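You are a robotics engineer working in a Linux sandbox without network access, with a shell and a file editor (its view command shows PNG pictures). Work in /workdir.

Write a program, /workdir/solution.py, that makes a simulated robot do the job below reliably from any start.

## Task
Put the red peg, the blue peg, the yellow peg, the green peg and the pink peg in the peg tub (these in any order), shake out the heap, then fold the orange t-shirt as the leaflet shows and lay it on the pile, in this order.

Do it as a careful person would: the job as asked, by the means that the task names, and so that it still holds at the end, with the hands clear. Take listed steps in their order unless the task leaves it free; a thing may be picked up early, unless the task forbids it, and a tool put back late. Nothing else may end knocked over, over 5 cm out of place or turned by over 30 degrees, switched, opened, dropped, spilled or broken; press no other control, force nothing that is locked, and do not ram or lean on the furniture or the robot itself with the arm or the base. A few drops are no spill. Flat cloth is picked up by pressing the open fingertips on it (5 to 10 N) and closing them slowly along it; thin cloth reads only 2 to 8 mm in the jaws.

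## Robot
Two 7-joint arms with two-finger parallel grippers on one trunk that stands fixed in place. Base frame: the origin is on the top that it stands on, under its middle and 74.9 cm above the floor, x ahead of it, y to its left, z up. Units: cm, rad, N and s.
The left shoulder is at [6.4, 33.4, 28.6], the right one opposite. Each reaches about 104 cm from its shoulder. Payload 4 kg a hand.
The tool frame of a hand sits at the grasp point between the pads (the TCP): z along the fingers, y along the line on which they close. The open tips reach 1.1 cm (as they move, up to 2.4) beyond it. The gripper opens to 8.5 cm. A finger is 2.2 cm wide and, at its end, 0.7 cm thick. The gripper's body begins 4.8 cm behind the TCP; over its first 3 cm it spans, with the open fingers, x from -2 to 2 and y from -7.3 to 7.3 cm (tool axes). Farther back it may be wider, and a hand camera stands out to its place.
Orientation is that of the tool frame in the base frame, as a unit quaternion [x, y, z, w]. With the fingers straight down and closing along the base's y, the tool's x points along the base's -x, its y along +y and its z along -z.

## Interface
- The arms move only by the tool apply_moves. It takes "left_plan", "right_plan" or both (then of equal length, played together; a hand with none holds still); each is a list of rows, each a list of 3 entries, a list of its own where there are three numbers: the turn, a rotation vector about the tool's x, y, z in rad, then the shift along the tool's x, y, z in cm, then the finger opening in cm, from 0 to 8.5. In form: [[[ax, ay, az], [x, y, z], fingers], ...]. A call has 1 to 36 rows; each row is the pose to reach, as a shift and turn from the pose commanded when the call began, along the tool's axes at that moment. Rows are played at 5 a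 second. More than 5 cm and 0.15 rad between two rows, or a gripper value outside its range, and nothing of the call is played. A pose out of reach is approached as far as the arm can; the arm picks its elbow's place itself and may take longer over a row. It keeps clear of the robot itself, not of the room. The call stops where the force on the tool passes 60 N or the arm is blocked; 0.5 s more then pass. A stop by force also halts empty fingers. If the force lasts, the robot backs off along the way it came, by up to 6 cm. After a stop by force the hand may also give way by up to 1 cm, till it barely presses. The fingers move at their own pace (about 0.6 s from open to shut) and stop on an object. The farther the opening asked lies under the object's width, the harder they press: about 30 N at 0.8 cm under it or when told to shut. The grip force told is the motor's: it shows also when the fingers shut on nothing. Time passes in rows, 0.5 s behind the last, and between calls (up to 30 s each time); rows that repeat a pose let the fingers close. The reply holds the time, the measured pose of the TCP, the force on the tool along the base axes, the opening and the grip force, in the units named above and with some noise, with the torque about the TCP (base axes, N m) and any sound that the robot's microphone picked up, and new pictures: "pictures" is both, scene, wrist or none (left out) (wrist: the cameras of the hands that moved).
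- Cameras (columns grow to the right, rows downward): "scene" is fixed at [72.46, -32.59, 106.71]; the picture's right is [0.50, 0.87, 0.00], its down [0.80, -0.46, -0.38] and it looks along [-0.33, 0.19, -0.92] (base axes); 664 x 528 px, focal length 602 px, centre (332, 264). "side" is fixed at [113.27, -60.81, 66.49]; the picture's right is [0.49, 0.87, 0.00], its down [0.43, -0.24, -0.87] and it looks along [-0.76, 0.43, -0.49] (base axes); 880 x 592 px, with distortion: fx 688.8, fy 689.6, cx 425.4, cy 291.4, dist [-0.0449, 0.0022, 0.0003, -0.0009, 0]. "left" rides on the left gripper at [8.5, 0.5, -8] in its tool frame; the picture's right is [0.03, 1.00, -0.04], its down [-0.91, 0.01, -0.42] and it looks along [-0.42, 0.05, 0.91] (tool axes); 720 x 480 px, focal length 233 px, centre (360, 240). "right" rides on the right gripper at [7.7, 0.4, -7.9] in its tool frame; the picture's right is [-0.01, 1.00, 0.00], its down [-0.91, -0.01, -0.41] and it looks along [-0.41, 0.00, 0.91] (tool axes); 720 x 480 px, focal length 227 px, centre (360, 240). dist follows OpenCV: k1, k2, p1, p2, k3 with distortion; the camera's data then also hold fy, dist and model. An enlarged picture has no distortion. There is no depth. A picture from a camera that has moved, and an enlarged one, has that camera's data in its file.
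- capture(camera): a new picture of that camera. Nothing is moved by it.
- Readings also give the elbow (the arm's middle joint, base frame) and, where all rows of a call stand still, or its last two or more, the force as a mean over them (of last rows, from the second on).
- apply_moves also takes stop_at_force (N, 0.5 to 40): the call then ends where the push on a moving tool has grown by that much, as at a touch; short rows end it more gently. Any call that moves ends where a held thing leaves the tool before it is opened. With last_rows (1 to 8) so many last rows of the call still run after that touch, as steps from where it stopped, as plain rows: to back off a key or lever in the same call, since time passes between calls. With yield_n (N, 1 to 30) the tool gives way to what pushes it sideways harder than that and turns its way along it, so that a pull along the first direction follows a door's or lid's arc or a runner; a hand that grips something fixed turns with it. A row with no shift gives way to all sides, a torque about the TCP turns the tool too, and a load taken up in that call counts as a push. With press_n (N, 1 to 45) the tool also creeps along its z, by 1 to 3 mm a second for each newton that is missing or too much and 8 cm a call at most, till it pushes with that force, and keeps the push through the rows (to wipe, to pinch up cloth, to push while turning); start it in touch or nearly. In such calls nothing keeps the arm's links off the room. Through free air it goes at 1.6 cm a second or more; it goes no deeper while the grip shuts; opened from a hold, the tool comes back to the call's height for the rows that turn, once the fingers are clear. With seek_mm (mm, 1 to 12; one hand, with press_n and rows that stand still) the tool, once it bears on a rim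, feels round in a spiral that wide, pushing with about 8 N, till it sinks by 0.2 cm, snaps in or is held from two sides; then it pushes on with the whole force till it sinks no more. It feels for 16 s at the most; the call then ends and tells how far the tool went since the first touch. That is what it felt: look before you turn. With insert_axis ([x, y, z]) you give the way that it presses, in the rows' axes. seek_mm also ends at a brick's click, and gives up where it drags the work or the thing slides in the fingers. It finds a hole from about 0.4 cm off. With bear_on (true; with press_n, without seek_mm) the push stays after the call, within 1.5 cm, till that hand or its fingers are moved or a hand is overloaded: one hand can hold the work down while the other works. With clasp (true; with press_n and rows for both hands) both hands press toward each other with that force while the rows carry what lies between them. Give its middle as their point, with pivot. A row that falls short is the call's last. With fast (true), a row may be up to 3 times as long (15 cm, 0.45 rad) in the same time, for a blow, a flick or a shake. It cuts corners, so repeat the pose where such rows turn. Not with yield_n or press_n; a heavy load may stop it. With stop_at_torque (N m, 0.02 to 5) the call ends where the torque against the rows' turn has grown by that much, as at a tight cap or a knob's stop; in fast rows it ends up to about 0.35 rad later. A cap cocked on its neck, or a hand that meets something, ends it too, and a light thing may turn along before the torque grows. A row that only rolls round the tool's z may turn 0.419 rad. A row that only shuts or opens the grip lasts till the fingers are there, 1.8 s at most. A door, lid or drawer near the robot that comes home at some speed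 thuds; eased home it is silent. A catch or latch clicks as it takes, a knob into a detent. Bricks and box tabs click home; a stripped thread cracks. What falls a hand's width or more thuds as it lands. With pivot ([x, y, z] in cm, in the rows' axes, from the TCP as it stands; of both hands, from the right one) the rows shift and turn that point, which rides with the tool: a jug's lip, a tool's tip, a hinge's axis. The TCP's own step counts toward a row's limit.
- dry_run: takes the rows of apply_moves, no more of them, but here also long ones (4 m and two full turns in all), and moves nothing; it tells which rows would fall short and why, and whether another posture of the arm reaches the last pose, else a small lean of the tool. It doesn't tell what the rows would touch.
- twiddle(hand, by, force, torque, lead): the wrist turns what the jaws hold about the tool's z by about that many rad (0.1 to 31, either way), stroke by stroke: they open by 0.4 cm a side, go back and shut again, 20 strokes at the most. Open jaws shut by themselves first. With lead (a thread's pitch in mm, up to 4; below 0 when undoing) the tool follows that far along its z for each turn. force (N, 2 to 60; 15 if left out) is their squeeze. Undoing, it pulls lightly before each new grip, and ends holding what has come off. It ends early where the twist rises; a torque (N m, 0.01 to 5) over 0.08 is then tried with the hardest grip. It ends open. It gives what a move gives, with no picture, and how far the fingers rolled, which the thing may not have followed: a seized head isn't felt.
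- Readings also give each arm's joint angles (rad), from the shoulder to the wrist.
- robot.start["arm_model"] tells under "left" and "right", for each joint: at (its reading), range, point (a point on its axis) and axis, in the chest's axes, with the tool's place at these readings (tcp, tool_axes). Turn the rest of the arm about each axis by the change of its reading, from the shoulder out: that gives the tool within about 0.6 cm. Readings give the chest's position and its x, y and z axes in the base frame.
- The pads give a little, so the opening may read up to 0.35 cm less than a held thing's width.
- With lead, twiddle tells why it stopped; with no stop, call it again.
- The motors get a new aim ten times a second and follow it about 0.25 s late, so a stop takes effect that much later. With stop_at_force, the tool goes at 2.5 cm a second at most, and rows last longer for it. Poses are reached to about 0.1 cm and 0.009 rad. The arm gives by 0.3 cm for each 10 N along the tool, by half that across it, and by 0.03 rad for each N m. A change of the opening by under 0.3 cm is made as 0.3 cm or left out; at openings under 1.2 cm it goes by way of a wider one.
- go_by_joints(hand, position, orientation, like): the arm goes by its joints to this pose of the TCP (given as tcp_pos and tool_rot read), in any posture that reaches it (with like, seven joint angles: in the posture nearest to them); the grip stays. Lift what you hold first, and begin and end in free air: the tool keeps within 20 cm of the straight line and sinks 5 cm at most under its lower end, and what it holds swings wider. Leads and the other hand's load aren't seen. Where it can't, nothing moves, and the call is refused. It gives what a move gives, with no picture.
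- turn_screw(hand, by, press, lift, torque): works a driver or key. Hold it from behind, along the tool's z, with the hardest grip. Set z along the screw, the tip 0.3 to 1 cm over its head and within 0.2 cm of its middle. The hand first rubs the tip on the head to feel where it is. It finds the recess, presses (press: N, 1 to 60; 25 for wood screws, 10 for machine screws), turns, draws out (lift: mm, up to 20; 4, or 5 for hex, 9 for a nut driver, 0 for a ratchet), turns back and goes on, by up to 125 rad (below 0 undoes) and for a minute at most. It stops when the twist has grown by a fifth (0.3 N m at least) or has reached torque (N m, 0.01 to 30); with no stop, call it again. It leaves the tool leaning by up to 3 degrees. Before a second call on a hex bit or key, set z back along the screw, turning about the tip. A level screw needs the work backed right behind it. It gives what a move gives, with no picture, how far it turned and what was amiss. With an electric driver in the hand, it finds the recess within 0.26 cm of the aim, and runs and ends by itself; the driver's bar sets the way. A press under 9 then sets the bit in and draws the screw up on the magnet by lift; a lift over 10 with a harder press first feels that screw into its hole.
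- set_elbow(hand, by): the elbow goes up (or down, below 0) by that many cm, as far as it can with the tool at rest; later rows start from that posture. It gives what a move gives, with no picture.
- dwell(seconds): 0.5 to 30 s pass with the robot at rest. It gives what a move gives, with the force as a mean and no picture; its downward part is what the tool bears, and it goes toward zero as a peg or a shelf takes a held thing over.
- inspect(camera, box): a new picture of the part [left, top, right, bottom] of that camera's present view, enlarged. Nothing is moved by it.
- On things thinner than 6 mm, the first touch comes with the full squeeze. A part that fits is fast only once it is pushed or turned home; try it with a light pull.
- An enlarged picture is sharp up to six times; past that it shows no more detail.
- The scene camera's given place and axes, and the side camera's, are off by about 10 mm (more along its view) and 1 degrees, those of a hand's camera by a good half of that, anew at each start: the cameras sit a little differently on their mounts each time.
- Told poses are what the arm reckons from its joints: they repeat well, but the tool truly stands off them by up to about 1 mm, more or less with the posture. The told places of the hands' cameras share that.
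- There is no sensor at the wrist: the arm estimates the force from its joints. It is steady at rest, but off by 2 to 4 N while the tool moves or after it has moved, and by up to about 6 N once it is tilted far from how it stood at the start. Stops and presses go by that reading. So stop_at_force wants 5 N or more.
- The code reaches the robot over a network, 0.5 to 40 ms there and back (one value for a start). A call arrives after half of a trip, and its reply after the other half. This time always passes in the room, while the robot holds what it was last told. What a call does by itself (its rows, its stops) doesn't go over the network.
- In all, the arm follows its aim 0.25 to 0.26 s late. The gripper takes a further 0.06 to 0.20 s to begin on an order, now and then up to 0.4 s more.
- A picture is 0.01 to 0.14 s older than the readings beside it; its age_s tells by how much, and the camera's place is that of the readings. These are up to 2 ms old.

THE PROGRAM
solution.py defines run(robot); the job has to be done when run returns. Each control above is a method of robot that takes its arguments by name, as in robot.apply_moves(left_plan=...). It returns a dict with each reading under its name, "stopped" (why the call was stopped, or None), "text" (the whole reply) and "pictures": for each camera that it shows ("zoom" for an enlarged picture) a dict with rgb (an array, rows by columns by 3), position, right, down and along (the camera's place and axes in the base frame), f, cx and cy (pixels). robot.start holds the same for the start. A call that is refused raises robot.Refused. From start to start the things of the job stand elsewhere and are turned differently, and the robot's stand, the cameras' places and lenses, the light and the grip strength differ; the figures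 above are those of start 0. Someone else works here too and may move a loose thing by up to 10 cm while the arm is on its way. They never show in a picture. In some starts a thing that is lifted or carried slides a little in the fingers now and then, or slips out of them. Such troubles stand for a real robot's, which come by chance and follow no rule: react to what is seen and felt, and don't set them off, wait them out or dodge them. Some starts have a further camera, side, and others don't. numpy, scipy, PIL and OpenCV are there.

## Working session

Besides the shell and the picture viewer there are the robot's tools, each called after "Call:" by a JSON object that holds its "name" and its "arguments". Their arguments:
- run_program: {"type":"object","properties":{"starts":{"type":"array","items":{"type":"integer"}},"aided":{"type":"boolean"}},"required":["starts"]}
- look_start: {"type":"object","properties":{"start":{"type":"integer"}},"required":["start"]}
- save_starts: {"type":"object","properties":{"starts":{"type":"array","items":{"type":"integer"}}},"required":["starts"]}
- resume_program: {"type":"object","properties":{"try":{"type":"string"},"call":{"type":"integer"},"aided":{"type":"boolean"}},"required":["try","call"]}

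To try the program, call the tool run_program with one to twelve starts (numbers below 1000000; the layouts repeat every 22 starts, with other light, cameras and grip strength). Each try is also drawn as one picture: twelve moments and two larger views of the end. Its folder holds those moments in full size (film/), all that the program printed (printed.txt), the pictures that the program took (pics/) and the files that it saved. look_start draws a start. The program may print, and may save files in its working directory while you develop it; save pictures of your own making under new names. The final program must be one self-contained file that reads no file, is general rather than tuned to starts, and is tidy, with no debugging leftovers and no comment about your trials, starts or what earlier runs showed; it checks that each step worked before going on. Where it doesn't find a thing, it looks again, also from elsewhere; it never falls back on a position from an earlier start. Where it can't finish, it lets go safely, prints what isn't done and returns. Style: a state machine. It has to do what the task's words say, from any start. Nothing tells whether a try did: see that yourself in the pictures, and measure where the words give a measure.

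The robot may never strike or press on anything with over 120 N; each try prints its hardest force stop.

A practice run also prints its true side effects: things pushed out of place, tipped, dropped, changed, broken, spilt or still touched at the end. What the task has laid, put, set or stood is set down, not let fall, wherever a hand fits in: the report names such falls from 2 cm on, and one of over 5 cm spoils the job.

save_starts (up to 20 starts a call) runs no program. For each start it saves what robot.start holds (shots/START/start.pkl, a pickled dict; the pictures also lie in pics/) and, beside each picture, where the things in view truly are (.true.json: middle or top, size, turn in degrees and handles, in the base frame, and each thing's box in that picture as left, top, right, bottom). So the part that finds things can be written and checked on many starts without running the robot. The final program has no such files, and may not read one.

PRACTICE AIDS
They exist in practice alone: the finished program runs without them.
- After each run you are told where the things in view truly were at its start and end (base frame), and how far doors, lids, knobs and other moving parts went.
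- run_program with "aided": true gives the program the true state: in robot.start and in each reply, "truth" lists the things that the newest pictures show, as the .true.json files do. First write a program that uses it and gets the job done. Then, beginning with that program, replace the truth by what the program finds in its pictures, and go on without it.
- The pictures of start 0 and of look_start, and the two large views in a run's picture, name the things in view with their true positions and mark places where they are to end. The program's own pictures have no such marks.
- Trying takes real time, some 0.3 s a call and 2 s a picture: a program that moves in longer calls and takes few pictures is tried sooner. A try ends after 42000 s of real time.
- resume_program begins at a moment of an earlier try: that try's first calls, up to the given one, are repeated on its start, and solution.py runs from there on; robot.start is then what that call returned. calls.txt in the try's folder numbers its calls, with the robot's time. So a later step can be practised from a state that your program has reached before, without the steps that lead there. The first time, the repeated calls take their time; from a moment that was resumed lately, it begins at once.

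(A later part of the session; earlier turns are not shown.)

Call:
{"name": "run_program", "arguments": {"starts": [224,226,227,228,229,230,231,232,233,234,235,237]}}

```text
start 224: the program ran to its end; ended at 473 s after 244 calls; force stops 0; side effects: none; picture: runs/055_start224/film.png
truly, at the start (base frame, cm): red peg middle [17.7, -20.1, 1.2], turned 91.0 degrees; peg tub inside top [23.7, -8.9, 1.0], turned -3.0 degrees; blue peg middle [23.1, -20.1, 1.2], turned 85.0 degrees; yellow peg middle [28.5, -21.0, 1.2], turned 88.0 degrees; green peg middle [10.7, -18.5, 0.3], turned 103.0 degrees; pink peg middle [27.5, -34.4, 1.2], turned -128.0 degrees; orange t-shirt middle [63.2, -1.9, 2.9], its own corners (two of the hem, then the upper outer ends) [[63.6, -9.9, -0.2], [62.9, -2.6, -0.2], [73.1, 2.9, -0.2], [55.5, -7.4, -0.2]], the middle of its top edge [65.6, 6.4, 0.2], 21% lying open; folding leaflet middle [65.9, 23.3, 12.9], turned 3.0 degrees; peg tub middle [23.7, -8.9, 2.4], turned -3.0 degrees
truly, at the end (base frame, cm): red peg middle [27.2, -9.3, 1.6], turned 89.0 degrees; peg tub inside top [23.7, -8.9, 1.0], turned -3.0 degrees; blue peg middle [20.1, -8.7, 1.6], turned 89.0 degrees; yellow peg middle [23.7, -9.0, 1.6], turned 86.0 degrees; green peg middle [21.9, -8.9, 1.6], turned 88.0 degrees; pink peg middle [25.5, -9.4, 1.6], turned -93.0 degrees; orange t-shirt middle [90.9, -26.9, 6.3], its own corners (two of the hem, then the upper outer ends) [[91.3, -20.8, 5.7], [96.6, -21.7, 5.9], [96.9, -25.4, 6.6], [83.7, -22.7, 5.8]], the middle of its top edge [98.0, -16.5, 4.9], 29% lying open; folding leaflet middle [65.9, 23.3, 12.9], turned 3.0 degrees

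start 226: the program ran to its end; ended at 747 s after 382 calls; force stops 0; side effects: none; picture: runs/055_start226/film.png
truly, at the start (base frame, cm): red peg middle [18.6, -22.6, 1.5], turned 96.0 degrees; peg tub inside top [23.5, -10.9, 1.3], turned 2.0 degrees; blue peg middle [29.8, -37.3, 1.4], turned 75.0 degrees; yellow peg middle [29.4, -22.5, 1.5], turned 93.0 degrees; green peg middle [14.8, -38.2, 1.2], turned -119.0 degrees; pink peg middle [11.4, -14.6, 0.6], turned 75.0 degrees; orange t-shirt middle [59.3, -3.8, 3.1], its own corners (two of the hem, then the upper outer ends) [[63.1, -10.8, 0.1], [59.3, -4.5, 0.1], [66.2, 4.9, 0.1], [54.7, -12.0, 0.1]], the middle of its top edge [57.9, 4.8, 0.5], 21% lying open; peg tub middle [23.5, -10.9, 2.7], turned 2.0 degrees; peg board middle [24.0, -20.9, 0.4], turned 2.0 degrees; folding leaflet middle [65.6, 23.1, 13.2], turned 6.0 degrees
truly, at the end (base frame, cm): red peg middle [27.5, -11.0, 1.9], turned 79.0 degrees; peg tub inside top [23.4, -10.9, 1.3], turned 2.0 degrees; blue peg middle [21.0, -11.3, 2.1], turned 90.0 degrees; yellow peg middle [22.9, -11.8, 1.9], turned 95.0 degrees; green peg middle [24.4, -10.9, 2.1], turned -88.0 degrees; pink peg middle [19.5, -10.8, 1.9], turned 94.0 degrees; orange t-shirt middle [83.9, -22.7, 6.4], its own corners (two of the hem, then the upper outer ends) [[82.8, -13.2, 5.2], [88.7, -16.9, 6.4], [89.9, -22.5, 6.8], [79.7, -17.9, 6.2]], the middle of its top edge [87.6, -12.4, 5.2], 26% lying open; folding leaflet middle [65.6, 23.1, 13.2], turned 6.0 degrees
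carry_peg: the peg left the fingers
take_peg: a move fell short
lay_by_shoulders: what was held left the fingers
straighten: the cloth left the fingers

start 227: the program ran to its end; ended at 543 s after 284 calls; force stops 0; side effects: none; picture: runs/055_start227/film.png
truly, at the start (base frame, cm): red peg middle [26.6, -38.3, 1.4], turned -149.0 degrees; peg tub inside top [26.9, -13.6, 1.2], turned 0.0 degrees; blue peg middle [26.9, -24.8, 1.4], turned 88.0 degrees; yellow peg middle [33.2, -39.1, 1.4], turned -34.0 degrees; green peg middle [16.3, -39.7, 0.7], turned -42.0 degrees; pink peg middle [13.8, -21.7, 0.5], turned 66.0 degrees; orange t-shirt middle [59.7, -5.2, 3.1], its own corners (two of the hem, then the upper outer ends) [[61.4, -12.9, 0.0], [59.4, -5.9, 0.0], [68.6, 1.3, 0.0], [53.0, -11.9, 0.0]], the middle of its top edge [60.5, 3.5, 0.4], 20% lying open; folding leaflet middle [62.5, 20.6, 13.2], turned 3.0 degrees; peg tub middle [26.9, -13.6, 2.6], turned 0.0 degrees
truly, at the end (base frame, cm): red peg middle [26.8, -13.6, 1.8], turned -89.0 degrees; peg tub inside top [26.9, -13.6, 1.2], turned 0.0 degrees; blue peg middle [23.3, -13.8, 1.8], turned 89.0 degrees; yellow peg middle [24.9, -14.0, 1.8], turned -92.0 degrees; green peg middle [28.3, -13.7, 2.0], turned -87.0 degrees; pink peg middle [30.3, -13.5, 1.8], turned 92.0 degrees; orange t-shirt middle [90.4, -20.6, 6.3], its own corners (two of the hem, then the upper outer ends) [[83.2, -15.9, 5.9], [93.1, -12.5, 5.1], [93.4, -12.8, 5.8], [84.8, -19.1, 6.5]], the middle of its top edge [85.2, -8.9, 5.1], 29% lying open; folding leaflet middle [62.5, 20.6, 13.2], turned 3.0 degrees

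start 228: the program ran to its end; ended at 1062 s after 538 calls; force stops 0; side effects: none; picture: runs/055_start228/film.png
truly, at the start (base frame, cm): red peg middle [23.0, -15.8, 1.5], turned 100.0 degrees; peg tub inside top [27.1, -3.8, 1.3], turned 6.0 degrees; blue peg middle [16.7, -19.8, 0.6], turned -81.0 degrees; yellow peg middle [33.8, -14.9, 1.5], turned 97.0 degrees; green peg middle [32.3, -28.1, 1.5], turned 32.0 degrees; pink peg middle [17.2, -29.5, 0.6], turned -76.0 degrees; orange t-shirt middle [64.5, 9.2, 3.1], its own corners (two of the hem, then the upper outer ends) [[66.7, 1.6, 0.1], [64.3, 8.5, 0.1], [73.1, 16.2, 0.1], [58.2, 2.2, 0.1]], the middle of its top edge [64.9, 17.9, 0.5], 21% lying open; folding leaflet middle [51.0, 32.3, 13.2], turned 0.0 degrees; peg tub middle [27.1, -3.8, 2.7], turned 6.0 degrees; peg board middle [28.2, -13.7, 0.4], turned 6.0 degrees
truly, at the end (base frame, cm): red peg middle [23.7, -4.2, 1.9], turned 97.0 degrees; peg tub inside top [27.1, -3.8, 1.3], turned 6.0 degrees; blue peg middle [27.2, -3.9, 1.9], turned -86.0 degrees; yellow peg middle [30.7, -3.4, 1.9], turned 95.0 degrees; green peg middle [25.5, -3.5, 1.9], turned 94.0 degrees; pink peg middle [29.1, -3.5, 2.1], turned -86.0 degrees; orange t-shirt middle [91.7, -9.2, 6.3], its own corners (two of the hem, then the upper outer ends) [[82.7, -6.4, 5.2], [93.1, -0.5, 5.5], [90.9, 0.3, 5.9], [82.4, -9.9, 6.4]], the middle of its top edge [84.2, 1.1, 5.2], 30% lying open; folding leaflet middle [51.0, 32.3, 13.2], turned 0.0 degrees

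start 229: the program ran to its end; ended at 496 s after 271 calls; force stops 0; side effects: none; picture: runs/055_start229/film.png
truly, at the start (base frame, cm): red peg middle [18.4, -21.3, 0.9], turned 95.0 degrees; peg tub inside top [23.5, -9.7, 0.7], turned 1.0 degrees; blue peg middle [23.8, -20.9, 0.9], turned 89.0 degrees; yellow peg middle [8.2, -12.1, 0.0], turned -116.0 degrees; green peg middle [9.9, -23.0, 0.0], turned 136.0 degrees; pink peg middle [27.4, -30.6, 0.9], turned 98.0 degrees; orange t-shirt middle [54.4, 3.8, 2.6], its own corners (two of the hem, then the upper outer ends) [[56.3, -3.9, -0.4], [54.1, 3.1, -0.4], [63.2, 10.5, -0.5], [47.8, -3.0, -0.5]], the middle of its top edge [55.1, 12.5, -0.1], 20% lying open; peg tub middle [23.5, -9.7, 2.1], turned 1.0 degrees; folding leaflet middle [47.9, 28.4, 12.7], turned 2.0 degrees
truly, at the end (base frame, cm): red peg middle [27.3, -9.4, 1.3], turned 92.0 degrees; peg tub inside top [23.5, -9.7, 0.7], turned 1.0 degrees; blue peg middle [19.8, -9.8, 1.3], turned 97.0 degrees; yellow peg middle [23.6, -9.7, 1.3], turned -87.0 degrees; green peg middle [25.7, -9.3, 1.5], turned -81.0 degrees; pink peg middle [22.0, -9.5, 1.3], turned 92.0 degrees; orange t-shirt middle [90.0, -8.5, 5.9], its own corners (two of the hem, then the upper outer ends) [[83.2, -5.0, 4.9], [88.7, 0.9, 4.9], [90.6, -1.9, 5.8], [87.0, -9.4, 7.0]], the middle of its top edge [82.8, 0.2, 4.6], 26% lying open; folding leaflet middle [47.9, 28.4, 12.7], turned 2.0 degrees

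start 230: the program ran to its end; ended at 450 s after 244 calls; force stops 0; side effects: none; picture: runs/055_start230/film.png
truly, at the start (base frame, cm): red peg middle [20.1, -18.7, 1.4], turned 104.0 degrees; peg tub inside top [23.5, -6.4, 1.2], turned 10.0 degrees; blue peg middle [10.1, -9.7, 0.5], turned -104.0 degrees; yellow peg middle [30.8, -17.1, 1.4], turned 101.0 degrees; green peg middle [21.6, -33.1, 1.4], turned 119.0 degrees; pink peg middle [29.7, -31.3, 1.4], turned 44.0 degrees; orange t-shirt middle [57.7, 4.0, 3.1], its own corners (two of the hem, then the upper outer ends) [[61.0, -3.2, 0.0], [57.6, 3.3, 0.0], [65.2, 12.1, 0.0], [52.5, -3.8, 0.0]], the middle of its top edge [56.9, 12.7, 0.4], 20% lying open; folding leaflet middle [43.8, 28.2, 13.2], turned 5.0 degrees; peg tub middle [23.5, -6.4, 2.6], turned 10.0 degrees
truly, at the end (base frame, cm): red peg middle [19.9, -7.0, 1.8], turned 99.0 degrees; peg tub inside top [23.5, -6.4, 1.2], turned 10.0 degrees; blue peg middle [23.5, -6.5, 1.8], turned -83.0 degrees; yellow peg middle [27.3, -5.8, 1.8], turned 102.0 degrees; green peg middle [25.7, -6.6, 2.0], turned 104.0 degrees; pink peg middle [21.7, -6.5, 1.8], turned 96.0 degrees; orange t-shirt middle [82.4, -12.3, 6.4], its own corners (two of the hem, then the upper outer ends) [[77.1, -4.7, 5.1], [87.3, -5.6, 5.9], [91.0, -10.5, 6.5], [75.3, -7.5, 6.6]], the middle of its top edge [84.3, -1.3, 5.1], 28% lying open; folding leaflet middle [43.8, 28.2, 13.2], turned 5.0 degrees

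start 231: the program ran to its end; ended at 964 s after 481 calls; force stops 0; side effects: none; picture: runs/055_start231/film.png
truly, at the start (base frame, cm): red peg middle [13.2, -18.8, 0.5], turned 103.0 degrees; peg tub inside top [24.8, -9.1, 1.2], turned 3.0 degrees; blue peg middle [25.3, -20.3, 1.4], turned 91.0 degrees; yellow peg middle [30.7, -20.6, 1.4], turned 94.0 degrees; green peg middle [22.1, -30.4, 1.4], turned 87.0 degrees; pink peg middle [30.3, -33.7, 1.4], turned -150.0 degrees; orange t-shirt middle [61.8, 0.4, 3.0], its own corners (two of the hem, then the upper outer ends) [[62.8, -7.5, 0.0], [61.5, -0.3, 0.0], [71.3, 6.0, 0.0], [54.5, -5.7, 0.0]], the middle of its top edge [63.5, 8.9, 0.4], 21% lying open; folding leaflet middle [58.7, 27.9, 13.1], turned -3.0 degrees; peg tub middle [24.8, -9.1, 2.6], turned 3.0 degrees; peg board middle [25.2, -19.1, 0.3], turned 3.0 degrees
truly, at the end (base frame, cm): red peg middle [24.3, -9.3, 1.8], turned 98.0 degrees; peg tub inside top [24.8, -9.1, 1.2], turned 3.0 degrees; blue peg middle [20.7, -9.2, 1.8], turned 94.0 degrees; yellow peg middle [28.2, -8.9, 1.8], turned 94.0 degrees; green peg middle [22.2, -9.3, 1.9], turned 92.0 degrees; pink peg middle [25.8, -9.4, 1.9], turned -87.0 degrees; orange t-shirt middle [90.6, -17.9, 6.2], its own corners (two of the hem, then the upper outer ends) [[83.7, -12.7, 5.4], [92.8, -9.4, 6.3], [94.5, -13.9, 5.8], [80.0, -19.3, 4.3]], the middle of its top edge [86.3, -7.5, 5.9], 28% lying open; folding leaflet middle [58.7, 27.9, 13.1], turned -3.0 degrees
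straighten: the cloth left the fingers

start 232: the program ran to its end; ended at 454 s after 229 calls; force stops 0; side effects: none; picture: runs/055_start232/film.png
truly, at the start (base frame, cm): red peg middle [22.8, -24.0, 1.3], turned 99.0 degrees; peg tub inside top [27.3, -12.1, 1.1], turned 5.0 degrees; blue peg middle [14.2, -20.4, 0.4], turned -75.0 degrees; yellow peg middle [33.6, -23.4, 1.3], turned 96.0 degrees; green peg middle [16.3, -33.8, 0.4], turned -85.0 degrees; pink peg middle [33.8, -37.1, 1.3], turned 52.0 degrees; orange t-shirt middle [58.2, -2.5, 2.9], its own corners (two of the hem, then the upper outer ends) [[56.5, -10.3, -0.1], [57.7, -3.1, -0.1], [69.1, -0.5, -0.1], [49.3, -5.7, -0.1]], the middle of its top edge [62.7, 4.9, 0.3], 20% lying open; folding leaflet middle [56.2, 25.0, 13.0], turned 1.0 degrees; peg tub middle [27.3, -12.1, 2.5], turned 5.0 degrees
truly, at the end (base frame, cm): red peg middle [23.4, -12.6, 1.7], turned 100.0 degrees; peg tub inside top [27.3, -12.1, 1.1], turned 5.0 degrees; blue peg middle [27.3, -12.3, 1.7], turned -86.0 degrees; yellow peg middle [31.0, -11.9, 1.7], turned 95.0 degrees; green peg middle [25.6, -13.0, 1.8], turned -82.0 degrees; pink peg middle [29.3, -11.8, 1.8], turned 100.0 degrees; orange t-shirt middle [90.2, -19.3, 6.1], its own corners (two of the hem, then the upper outer ends) [[84.9, -10.6, 5.5], [94.1, -11.6, 5.4], [97.0, -12.0, 5.8], [86.6, -20.0, 5.9]], the middle of its top edge [88.3, -7.4, 5.0], 29% lying open; folding leaflet middle [56.2, 25.0, 13.0], turned 1.0 degrees

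start 233: the program ran to its end; ended at 450 s after 245 calls; force stops 0; side effects: none; picture: runs/055_start233/film.png
truly, at the start (base frame, cm): red peg middle [19.2, -19.5, 1.4], turned 93.0 degrees; peg tub inside top [24.8, -8.1, 1.2], turned -1.0 degrees; blue peg middle [24.6, -19.3, 1.4], turned 87.0 degrees; yellow peg middle [30.0, -20.0, 1.4], turned 90.0 degrees; green peg middle [10.7, -22.5, 0.5], turned -122.0 degrees; pink peg middle [26.4, -32.7, 1.4], turned 157.0 degrees; orange t-shirt middle [53.9, -0.2, 3.1], its own corners (two of the hem, then the upper outer ends) [[55.0, -8.0, 0.0], [53.6, -0.9, 0.0], [63.3, 5.6, 0.0], [46.6, -6.2, 0.0]], the middle of its top edge [55.4, 8.4, 0.4], 21% lying open; folding leaflet middle [51.3, 25.2, 13.2], turned 2.0 degrees; peg tub middle [24.8, -8.1, 2.6], turned -1.0 degrees; peg board middle [24.6, -18.1, 0.4], turned -1.0 degrees
truly, at the end (base frame, cm): red peg middle [28.6, -8.1, 1.8], turned 88.0 degrees; peg tub inside top [24.8, -8.1, 1.2], turned -1.0 degrees; blue peg middle [21.1, -8.1, 1.8], turned 90.0 degrees; yellow peg middle [24.7, -8.1, 1.8], turned 91.0 degrees; green peg middle [23.0, -8.2, 1.8], turned -90.0 degrees; pink peg middle [26.7, -7.8, 2.2], turned 91.0 degrees; orange t-shirt middle [98.1, -15.4, 6.3], its own corners (two of the hem, then the upper outer ends) [[92.1, -7.5, 5.3], [101.0, -6.4, 5.8], [104.6, -10.4, 6.3], [97.9, -11.1, 5.5]], the middle of its top edge [96.2, -4.2, 5.1], 28% lying open; folding leaflet middle [51.3, 25.2, 13.2], turned 2.0 degrees

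start 234: the program ran to its end; ended at 1309 s after 622 calls; force stops 0; side effects: none; picture: runs/055_start234/film.png
truly, at the start (base frame, cm): red peg middle [28.3, -26.7, 1.0], turned -177.0 degrees; peg tub inside top [16.9, -21.2, 0.8], turned 89.0 degrees; blue peg middle [28.1, -21.3, 1.0], turned 177.0 degrees; yellow peg middle [28.7, -15.9, 1.0], turned -180.0 degrees; green peg middle [40.9, -32.4, 0.6], turned -117.0 degrees; pink peg middle [24.2, -35.0, 0.1], turned -87.0 degrees; orange t-shirt middle [10.0, 15.5, 2.7], its own corners (two of the hem, then the upper outer ends) [[17.8, 16.6, -0.4], [10.7, 15.2, -0.4], [4.3, 25.0, -0.4], [16.0, 8.3, -0.4]], the middle of its top edge [1.4, 17.1, 0.0], 21% lying open; peg board middle [26.9, -21.3, 0.0], turned 89.0 degrees
truly, at the end (base frame, cm): red peg middle [16.6, -24.4, 1.4], turned 176.0 degrees; peg tub inside top [17.1, -20.7, 0.8], turned 88.0 degrees; blue peg middle [17.3, -16.8, 1.4], turned 175.0 degrees; yellow peg middle [16.9, -20.4, 1.4], turned 180.0 degrees; green peg middle [16.2, -22.4, 1.6], turned 173.0 degrees; pink peg middle [16.8, -18.6, 1.4], turned 176.0 degrees; orange t-shirt middle [32.1, 41.1, 6.1], its own corners (two of the hem, then the upper outer ends) [[29.8, 31.7, 5.9], [23.5, 41.2, 5.8], [25.1, 43.5, 6.6], [32.7, 36.1, 5.8]], the middle of its top edge [22.8, 35.9, 4.7], 27% lying open; folded cream t-shirt middle [29.8, 40.5, 3.5], turned 121.0 degrees; folded blue t-shirt middle [29.6, 41.6, 1.4], turned 119.0 degrees; pile board middle [29.6, 41.0, 0.0], turned 120.0 degrees

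start 235: the program ran to its end; ended at 513 s after 270 calls; force stops 0; side effects: none; picture: runs/055_start235/film.png
truly, at the start (base frame, cm): red peg middle [19.2, -37.5, 0.1], turned -40.0 degrees; peg tub inside top [28.3, -10.6, 0.8], turned 5.0 degrees; blue peg middle [29.3, -21.8, 1.0], turned 93.0 degrees; yellow peg middle [34.7, -21.9, 1.0], turned 96.0 degrees; green peg middle [17.1, -28.4, 0.1], turned 114.0 degrees; pink peg middle [33.6, -36.8, 0.8], turned -141.0 degrees; orange t-shirt middle [65.0, 1.7, 2.6], its own corners (two of the hem, then the upper outer ends) [[65.5, -6.2, -0.4], [64.7, 1.0, -0.4], [74.8, 6.7, -0.4], [57.4, -3.9, -0.4]], the middle of its top edge [67.2, 10.1, 0.0], 20% lying open; folding leaflet middle [52.4, 27.0, 12.7], turned 11.0 degrees; peg tub middle [28.3, -10.6, 2.2], turned 5.0 degrees
truly, at the end (base frame, cm): red peg middle [30.2, -10.7, 1.6], turned -83.0 degrees; peg tub inside top [28.3, -10.6, 0.8], turned 5.0 degrees; blue peg middle [24.7, -11.2, 1.4], turned 95.0 degrees; yellow peg middle [31.7, -10.3, 1.4], turned 96.0 degrees; green peg middle [28.3, -11.1, 1.4], turned 100.0 degrees; pink peg middle [26.4, -10.6, 1.4], turned -84.0 degrees; orange t-shirt middle [97.3, -13.3, 5.9], its own corners (two of the hem, then the upper outer ends) [[91.1, -5.8, 4.7], [101.5, -5.2, 5.1], [102.9, -9.5, 6.0], [90.6, -11.3, 6.4]], the middle of its top edge [95.7, -1.7, 4.7], 28% lying open; folding leaflet middle [52.4, 27.0, 12.7], turned 11.0 degrees

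start 237: the program ran to its end; ended at 508 s after 255 calls; force stops 0; side effects: none; picture: runs/055_start237/film.png
truly, at the start (base frame, cm): red peg middle [17.6, -30.3, 0.5], turned 8.0 degrees; peg tub inside top [19.4, -16.7, 1.2], turned 86.0 degrees; blue peg middle [30.6, -17.4, 1.4], turned 174.0 degrees; yellow peg middle [31.5, -12.1, 1.4], turned 177.0 degrees; green peg middle [46.7, -25.5, 0.7], turned -118.0 degrees; pink peg middle [43.1, -13.9, 1.4], turned -83.0 degrees; orange t-shirt middle [14.9, 16.5, 3.1], its own corners (two of the hem, then the upper outer ends) [[22.7, 18.0, 0.1], [15.6, 16.2, 0.1], [8.7, 25.6, 0.0], [21.4, 9.6, 0.0]], the middle of its top edge [6.3, 17.6, 0.4], 21% lying open; peg board middle [29.4, -17.3, 0.4], turned 86.0 degrees; peg tub middle [19.4, -16.7, 2.6], turned 86.0 degrees
truly, at the end (base frame, cm): red peg middle [20.9, -16.3, 1.8], turned -5.0 degrees; peg tub inside top [20.8, -16.1, 1.2], turned 85.0 degrees; blue peg middle [20.5, -19.7, 1.8], turned 174.0 degrees; yellow peg middle [21.2, -12.5, 1.8], turned 175.0 degrees; green peg middle [21.0, -14.8, 2.0], turned 176.0 degrees; pink peg middle [20.9, -18.1, 1.8], turned -7.0 degrees; orange t-shirt middle [38.3, 45.5, 6.4], its own corners (two of the hem, then the upper outer ends) [[31.2, 41.2, 5.3], [29.3, 47.8, 5.5], [35.1, 48.0, 7.0], [35.8, 38.5, 7.0]], the middle of its top edge [26.9, 43.4, 5.1], 26% lying open; folded cream t-shirt middle [37.5, 45.5, 3.9], turned 101.0 degrees; folded blue t-shirt middle [37.3, 45.7, 1.8], turned 99.0 degrees; pile board middle [37.5, 46.0, 0.4], turned 100.0 degrees
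```

```bash
cd /workdir && cmp solution.py bak/final45.py && echo same; ls; cat tools/ends.py; ls runs | grep ^055
```

```text
same
bak
build.sh
dev
pics
runs
shots
solution.py
start0
tools
view
"""ends.py RUN: last zoom of each start, seen from above, with the measured size"""
import sys,json,math; sys.path.insert(0,'/workdir/tools')
from pk import *
run=int(sys.argv[1]); ims=[]; K=int(os.environ.get('K',1))
def pic(f):
    p=json.load(open(f[:-4]+'.json')); p['rgb']=cv2.imread(f)[...,::-1].copy(); return S.View(p,'left')
for d in sorted(glob.glob(f'/workdir/runs/{run:03d}_start*'),key=lambda d:int(d.split('start')[1])):
    s=d.split('start')[1]
    if sys.argv[2:] and s not in sys.argv[2:]: continue
    for f in sorted(glob.glob(d+'/pics/*_zoom.png'))[-K:]:
        v=pic(f); z=5.8
        h,w=v.rgb.shape[:2]; ray=np.r_[(np.array([w/2,h/2])-v.centre)/v.focal,1]@v.axes
        c=(v.position+ray*(z-v.position[2])/ray[2])[:2]
        def top(fr,size,cell):
            g=S.Grid(fr,size,cell); return g,cv2.remap(v.rgb,v.pixels(S.xyz(g.xy,z)),None,cv2.INTER_LINEAR)
        g,im=top(S.Frame(c,0.),(44,44),0.1); t=np.log(cv2.GaussianBlur(im.astype(np.float32),(0,0),1)+4); red=t[...,0]-t[...,1]
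        m=g.blobs(S.ndimage.binary_fill_holes(g.opened(red>0.62*np.percentile(red,90),0.3)),50)
        if not m: continue
        m=m[0]; fr,size=g.rectangle(m)
        sun=m&(red<0.5*np.percentile(red,90))
        if sun.any() and fr.local(g.xy[sun].mean(0))[0]<0: fr.angle+=math.pi
        g,im=top(fr,(32,28),0.1)
        px=lambda p: tuple(int(round(c)) for c in g.index(p)[::-1])
        cv2.polylines(im,[np.array([px(p) for p in fr.corners((22,18))])],True,(0,0,255),1)
        label(im,f"{s}:{os.path.basename(f)[:3]} box {size[0]:.1f}x{size[1]:.1f}"); ims.append(im)
sheet(ims,'/workdir/view/a.png',int(os.environ.get('N',6)))
055_start224
055_start226
055_start227
055_start228
055_start229
055_start230
055_start231
055_start232
055_start233
055_start234
055_start235
055_start237
```

```bash
cd /workdir && python3 tools/ends.py 55; for d in runs/055_start*; do echo == $d; tail -n 4 $d/printed.txt; done
```

```text
/workdir/view/a.png (640, 1680, 3)
== runs/055_start224
== runs/055_start226
carry_peg: the peg left the fingers
take_peg: a move fell short
lay_by_shoulders: what was held left the fingers
straighten: the cloth left the fingers
== runs/055_start227
== runs/055_start228
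== runs/055_start229
== runs/055_start230
== runs/055_start231
straighten: the cloth left the fingers
== runs/055_start232
== runs/055_start233
== runs/055_start234
== runs/055_start235
== runs/055_start237
```

View /workdir/view/a.png

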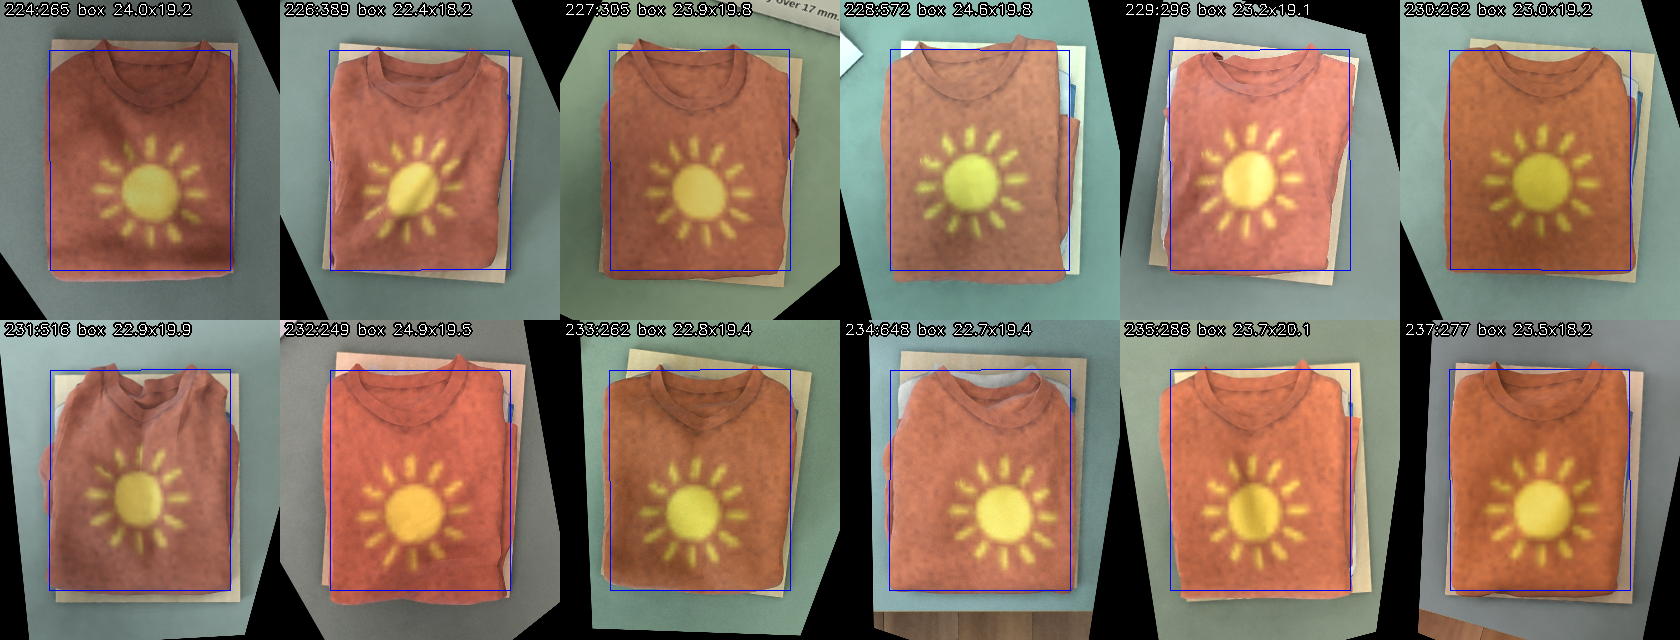

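```bash
cd /workdir && sed -e 's/top(fr,(32,28),0.1)/top(fr,(30,26),0.05)/' -e "s#view/a.png#view/b.png#" tools/ends.py > /tmp/ends2.py && N=4 python3 /tmp/ends2.py 55 226 228 231 234; ls runs/055_start231 runs/055_start231/film; grep -n -i -E "start ?[0-9]|trial|debug|truth|open\(|imwrite|pickle" solution.py | head; python3 -m py_compile solution.py && wc -l solution.py
```

```text
/workdir/view/b.png (600, 2080, 3)
runs/055_start231:
calls.txt
film
film.png
pics
printed.txt
solution.py

runs/055_start231/film:
00_0s.png
01_47s.png
02_72s.png
03_112s.png
04_168s.png
05_238s.png
06_301s.png
07_421s.png
08_590s.png
09_771s.png
10_858s.png
11_964s.png
2386 solution.py
```

View /workdir/view/b.png

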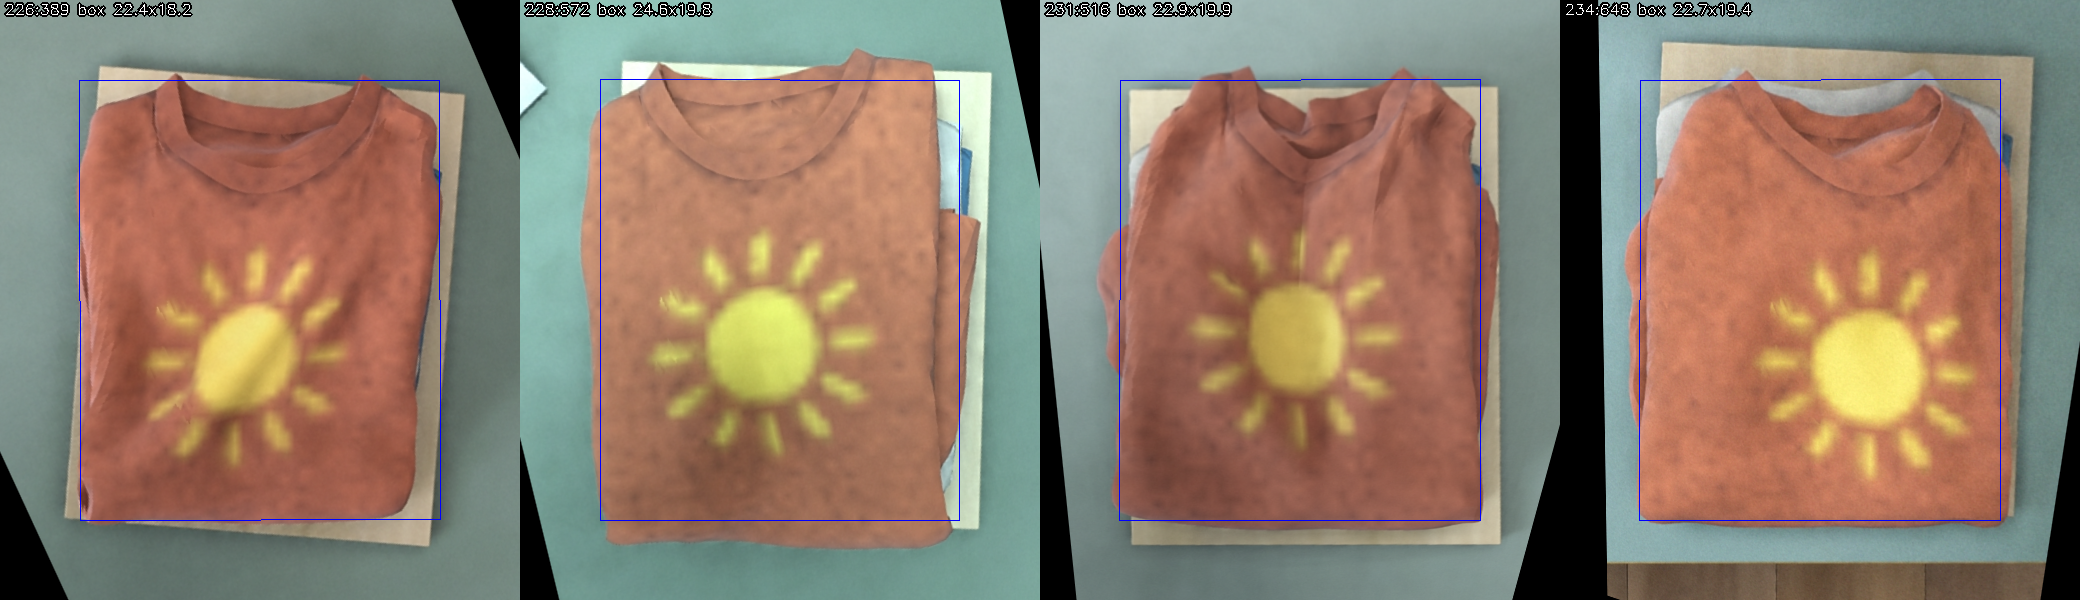

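```bash
cd /workdir && cmp solution.py bak/final45.py && echo same
```

```text
same
```

Call:
{"name": "run_program", "arguments": {"starts": [238,239,240,241]}}

```text
start 238: the program ran to its end; ended at 1380 s after 687 calls; force stops 0; side effects: none; picture: runs/056_start238/film.png
truly, at the start (base frame, cm): red peg middle [15.6, -35.0, -0.1], turned -84.0 degrees; peg tub inside top [24.6, -10.0, 0.6], turned 5.0 degrees; blue peg middle [25.7, -21.1, 0.8], turned 93.0 degrees; yellow peg middle [31.1, -21.2, 0.8], turned 96.0 degrees; green peg middle [12.2, -11.9, -0.1], turned -64.0 degrees; pink peg middle [29.8, -33.6, 0.8], turned -19.0 degrees; orange t-shirt middle [57.8, 0.1, 2.5], its own corners (two of the hem, then the upper outer ends) [[61.3, -7.1, -0.5], [57.8, -0.7, -0.5], [65.1, 8.4, -0.6], [52.8, -7.9, -0.6]], the middle of its top edge [56.7, 8.7, -0.2], 21% lying open; folding leaflet middle [49.3, 25.9, 12.6], turned 0.0 degrees; folded cream t-shirt middle [82.7, -10.8, 3.3], turned 25.0 degrees; peg tub middle [24.6, -10.0, 2.0], turned 5.0 degrees; folded blue t-shirt middle [83.3, -10.5, 1.2], turned 23.0 degrees; pile board middle [83.2, -10.7, -0.2], turned 24.0 degrees; peg board middle [25.6, -19.9, -0.2], turned 5.0 degrees
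truly, at the end (base frame, cm): red peg middle [26.4, -10.1, 1.4], turned -88.0 degrees; peg tub inside top [24.6, -10.0, 0.6], turned 5.0 degrees; blue peg middle [21.2, -10.5, 1.2], turned 96.0 degrees; yellow peg middle [24.4, -9.9, 1.2], turned 96.0 degrees; green peg middle [28.2, -9.8, 1.2], turned -86.0 degrees; pink peg middle [22.8, -10.3, 1.2], turned -84.0 degrees; orange t-shirt middle [83.2, -12.7, 5.9], its own corners (two of the hem, then the upper outer ends) [[75.0, -8.1, 4.9], [83.6, -4.0, 5.6], [87.4, -3.7, 5.8], [80.2, -8.2, 5.6]], the middle of its top edge [76.7, -3.1, 4.5], 28% lying open; folding leaflet middle [49.3, 25.9, 12.6], turned 0.0 degrees
shake_out: what was held left the fingers

start 239: the program ran to its end; ended at 1376 s after 667 calls; force stops 0; side effects: none; picture: runs/056_start239/film.png
truly, at the start (base frame, cm): red peg middle [27.7, -31.4, -0.1], turned 29.0 degrees; peg tub inside top [19.2, -18.0, 0.6], turned 89.0 degrees; blue peg middle [30.4, -18.3, 0.8], turned 177.0 degrees; yellow peg middle [31.1, -12.9, 0.8], turned 180.0 degrees; green peg middle [43.2, -26.7, 0.8], turned -85.0 degrees; pink peg middle [40.3, -15.1, 0.8], turned -174.0 degrees; orange t-shirt middle [13.1, 16.2, 2.5], its own corners (two of the hem, then the upper outer ends) [[20.7, 18.4, -0.5], [13.9, 16.0, -0.5], [6.1, 24.7, -0.6], [20.2, 9.9, -0.6]], the middle of its top edge [4.5, 16.5, -0.2], 20% lying open; peg board middle [29.2, -18.2, -0.2], turned 89.0 degrees
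truly, at the end (base frame, cm): red peg middle [20.3, -17.7, 1.2], turned -3.0 degrees; peg tub inside top [20.1, -17.6, 0.6], turned 88.0 degrees; blue peg middle [20.1, -13.5, 1.2], turned 174.0 degrees; yellow peg middle [20.0, -21.1, 1.2], turned 177.0 degrees; green peg middle [20.1, -19.3, 2.4], turned -180.0 degrees; pink peg middle [20.1, -16.0, 1.2], turned 177.0 degrees; orange t-shirt middle [31.9, 45.7, 5.8], its own corners (two of the hem, then the upper outer ends) [[23.7, 40.3, 4.7], [22.6, 48.8, 4.9], [25.2, 50.4, 6.8], [30.8, 42.5, 6.8]], the middle of its top edge [22.4, 41.8, 4.6], 27% lying open; folded cream t-shirt middle [30.5, 46.5, 3.3], turned 101.0 degrees; folded blue t-shirt middle [30.3, 46.7, 1.2], turned 99.0 degrees; pile board middle [30.6, 47.0, -0.2], turned 100.0 degrees
straighten: what was held left the fingers

start 240: the program ran to its end; ended at 1287 s after 588 calls; force stops 1, the hardest at 60 N; side effects: none; picture: runs/056_start240/film.png
truly, at the start (base frame, cm): red peg middle [23.6, -16.3, 0.7], turned 177.0 degrees; peg tub inside top [12.8, -9.6, 0.5], turned 83.0 degrees; blue peg middle [24.0, -10.9, 0.7], turned 171.0 degrees; yellow peg middle [25.2, -5.6, 0.7], turned 174.0 degrees; green peg middle [35.2, -25.9, -0.2], turned -60.0 degrees; pink peg middle [36.7, -9.6, 0.7], turned 91.0 degrees; orange t-shirt middle [30.9, 19.6, 2.1], its own corners (two of the hem, then the upper outer ends) [[38.4, 20.2, 0.0], [34.6, 20.8, -0.6], [28.4, 30.7, -0.7], [37.5, 17.4, -0.7]], the middle of its top edge [24.6, 22.5, -0.7], 19% lying open; peg board middle [22.8, -10.7, -0.3], turned 83.0 degrees
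truly, at the end (base frame, cm): red peg middle [14.6, -5.8, 1.1], turned 168.0 degrees; peg tub inside top [14.0, -9.7, 0.5], turned 83.0 degrees; blue peg middle [13.4, -13.3, 1.1], turned 173.0 degrees; yellow peg middle [14.0, -9.5, 1.1], turned 169.0 degrees; green peg middle [14.8, -7.3, 1.3], turned -8.0 degrees; pink peg middle [13.7, -11.3, 1.5], turned 172.0 degrees; orange t-shirt middle [29.5, 53.5, 5.8], its own corners (two of the hem, then the upper outer ends) [[22.1, 49.0, 5.1], [23.3, 56.9, 4.6], [21.2, 58.8, 4.4], [26.6, 49.7, 5.9]], the middle of its top edge [18.7, 51.0, 4.4], 26% lying open; folded cream t-shirt middle [28.4, 53.4, 3.2], turned 98.0 degrees; folded blue t-shirt middle [28.1, 53.6, 1.1], turned 95.0 degrees; pile board middle [27.8, 53.6, -0.3], turned 95.0 degrees
fold_sides: a move was stopped: stopped in row 1 (right hand): the force on the tool passed its limit at 60 N (the readings are from after the stop); the commanded pose is now the measured one
shake_out: what was held left the fingers

start 241: the program ran to its end; ended at 503 s after 263 calls; force stops 0; side effects: none; picture: runs/056_start241/film.png
truly, at the start (base frame, cm): red peg middle [53.8, -44.2, 1.1], turned 178.0 degrees; peg tub inside top [42.9, -37.6, 0.9], turned 84.0 degrees; blue peg middle [54.1, -38.8, 1.1], turned 172.0 degrees; yellow peg middle [51.4, -52.3, 0.2], turned 130.0 degrees; green peg middle [69.0, -36.5, 1.1], turned 72.0 degrees; pink peg middle [64.8, -53.6, 0.2], turned 45.0 degrees; orange t-shirt middle [37.7, -8.3, 2.8], its own corners (two of the hem, then the upper outer ends) [[45.6, -8.1, -0.2], [38.4, -8.7, -0.2], [33.1, 1.7, -0.3], [42.9, -16.2, -0.3]], the middle of its top edge [29.4, -5.8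, 0.2], 21% lying open; peg tub middle [42.9, -37.6, 2.3], turned 84.0 degrees; peg board middle [52.9, -38.7, 0.1], turned 84.0 degrees; folding leaflet middle [16.3, 0.2, 12.9], turned 83.0 degrees
truly, at the end (base frame, cm): red peg middle [43.6, -33.6, 1.5], turned 169.0 degrees; peg tub inside top [42.9, -37.6, 0.9], turned 84.0 degrees; blue peg middle [42.7, -41.1, 1.5], turned 175.0 degrees; yellow peg middle [42.7, -39.3, 1.5], turned 174.0 degrees; green peg middle [42.6, -37.5, 1.5], turned 173.0 degrees; pink peg middle [43.2, -35.3, 1.9], turned 173.0 degrees; orange t-shirt middle [59.0, 30.1, 6.0], its own corners (two of the hem, then the upper outer ends) [[50.5, 25.2, 5.6], [50.5, 33.4, 5.8], [55.4, 34.5, 5.6], [57.8, 23.8, 5.9]], the middle of its top edge [48.2, 28.1, 5.0], 27% lying open; peg tub middle [42.9, -37.6, 2.3], turned 84.0 degrees; folded cream t-shirt middle [57.2, 30.6, 3.7], turned 97.0 degrees; peg board middle [52.9, -38.7, 0.1], turned 84.0 degrees; folded blue t-shirt middle [57.0, 30.8, 1.5], turned 94.0 degrees; pile board middle [57.2, 31.1, 0.1], turned 96.0 degrees
```

```bash
cd /workdir && N=4 python3 /tmp/ends2.py 56; for d in runs/056_start*; do echo == $d; cat $d/printed.txt; done; wc -l dev/src/*
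```

```text
/workdir/view/b.png (600, 2080, 3)
== runs/056_start238
shake_out: what was held left the fingers
== runs/056_start239
straighten: what was held left the fingers
== runs/056_start240
fold_sides: a move was stopped: stopped in row 1 (right hand): the force on the tool passed its limit at 60 N (the readings are from after the stop); the commanded pose is now the measured one
shake_out: what was held left the fingers
== runs/056_start241
   102 dev/src/00_head.py
   474 dev/src/10_arms.py
   148 dev/src/20_view.py
    67 dev/src/22_eyes.py
   284 dev/src/25_room.py
   223 dev/src/30_shirt.py
    53 dev/src/35_layout.py
   298 dev/src/40_cloth.py
   273 dev/src/50_job.py
   204 dev/src/60_spread.py
   259 dev/src/70_fold.py
     3 dev/src/90_tail.py
  2388 total
```

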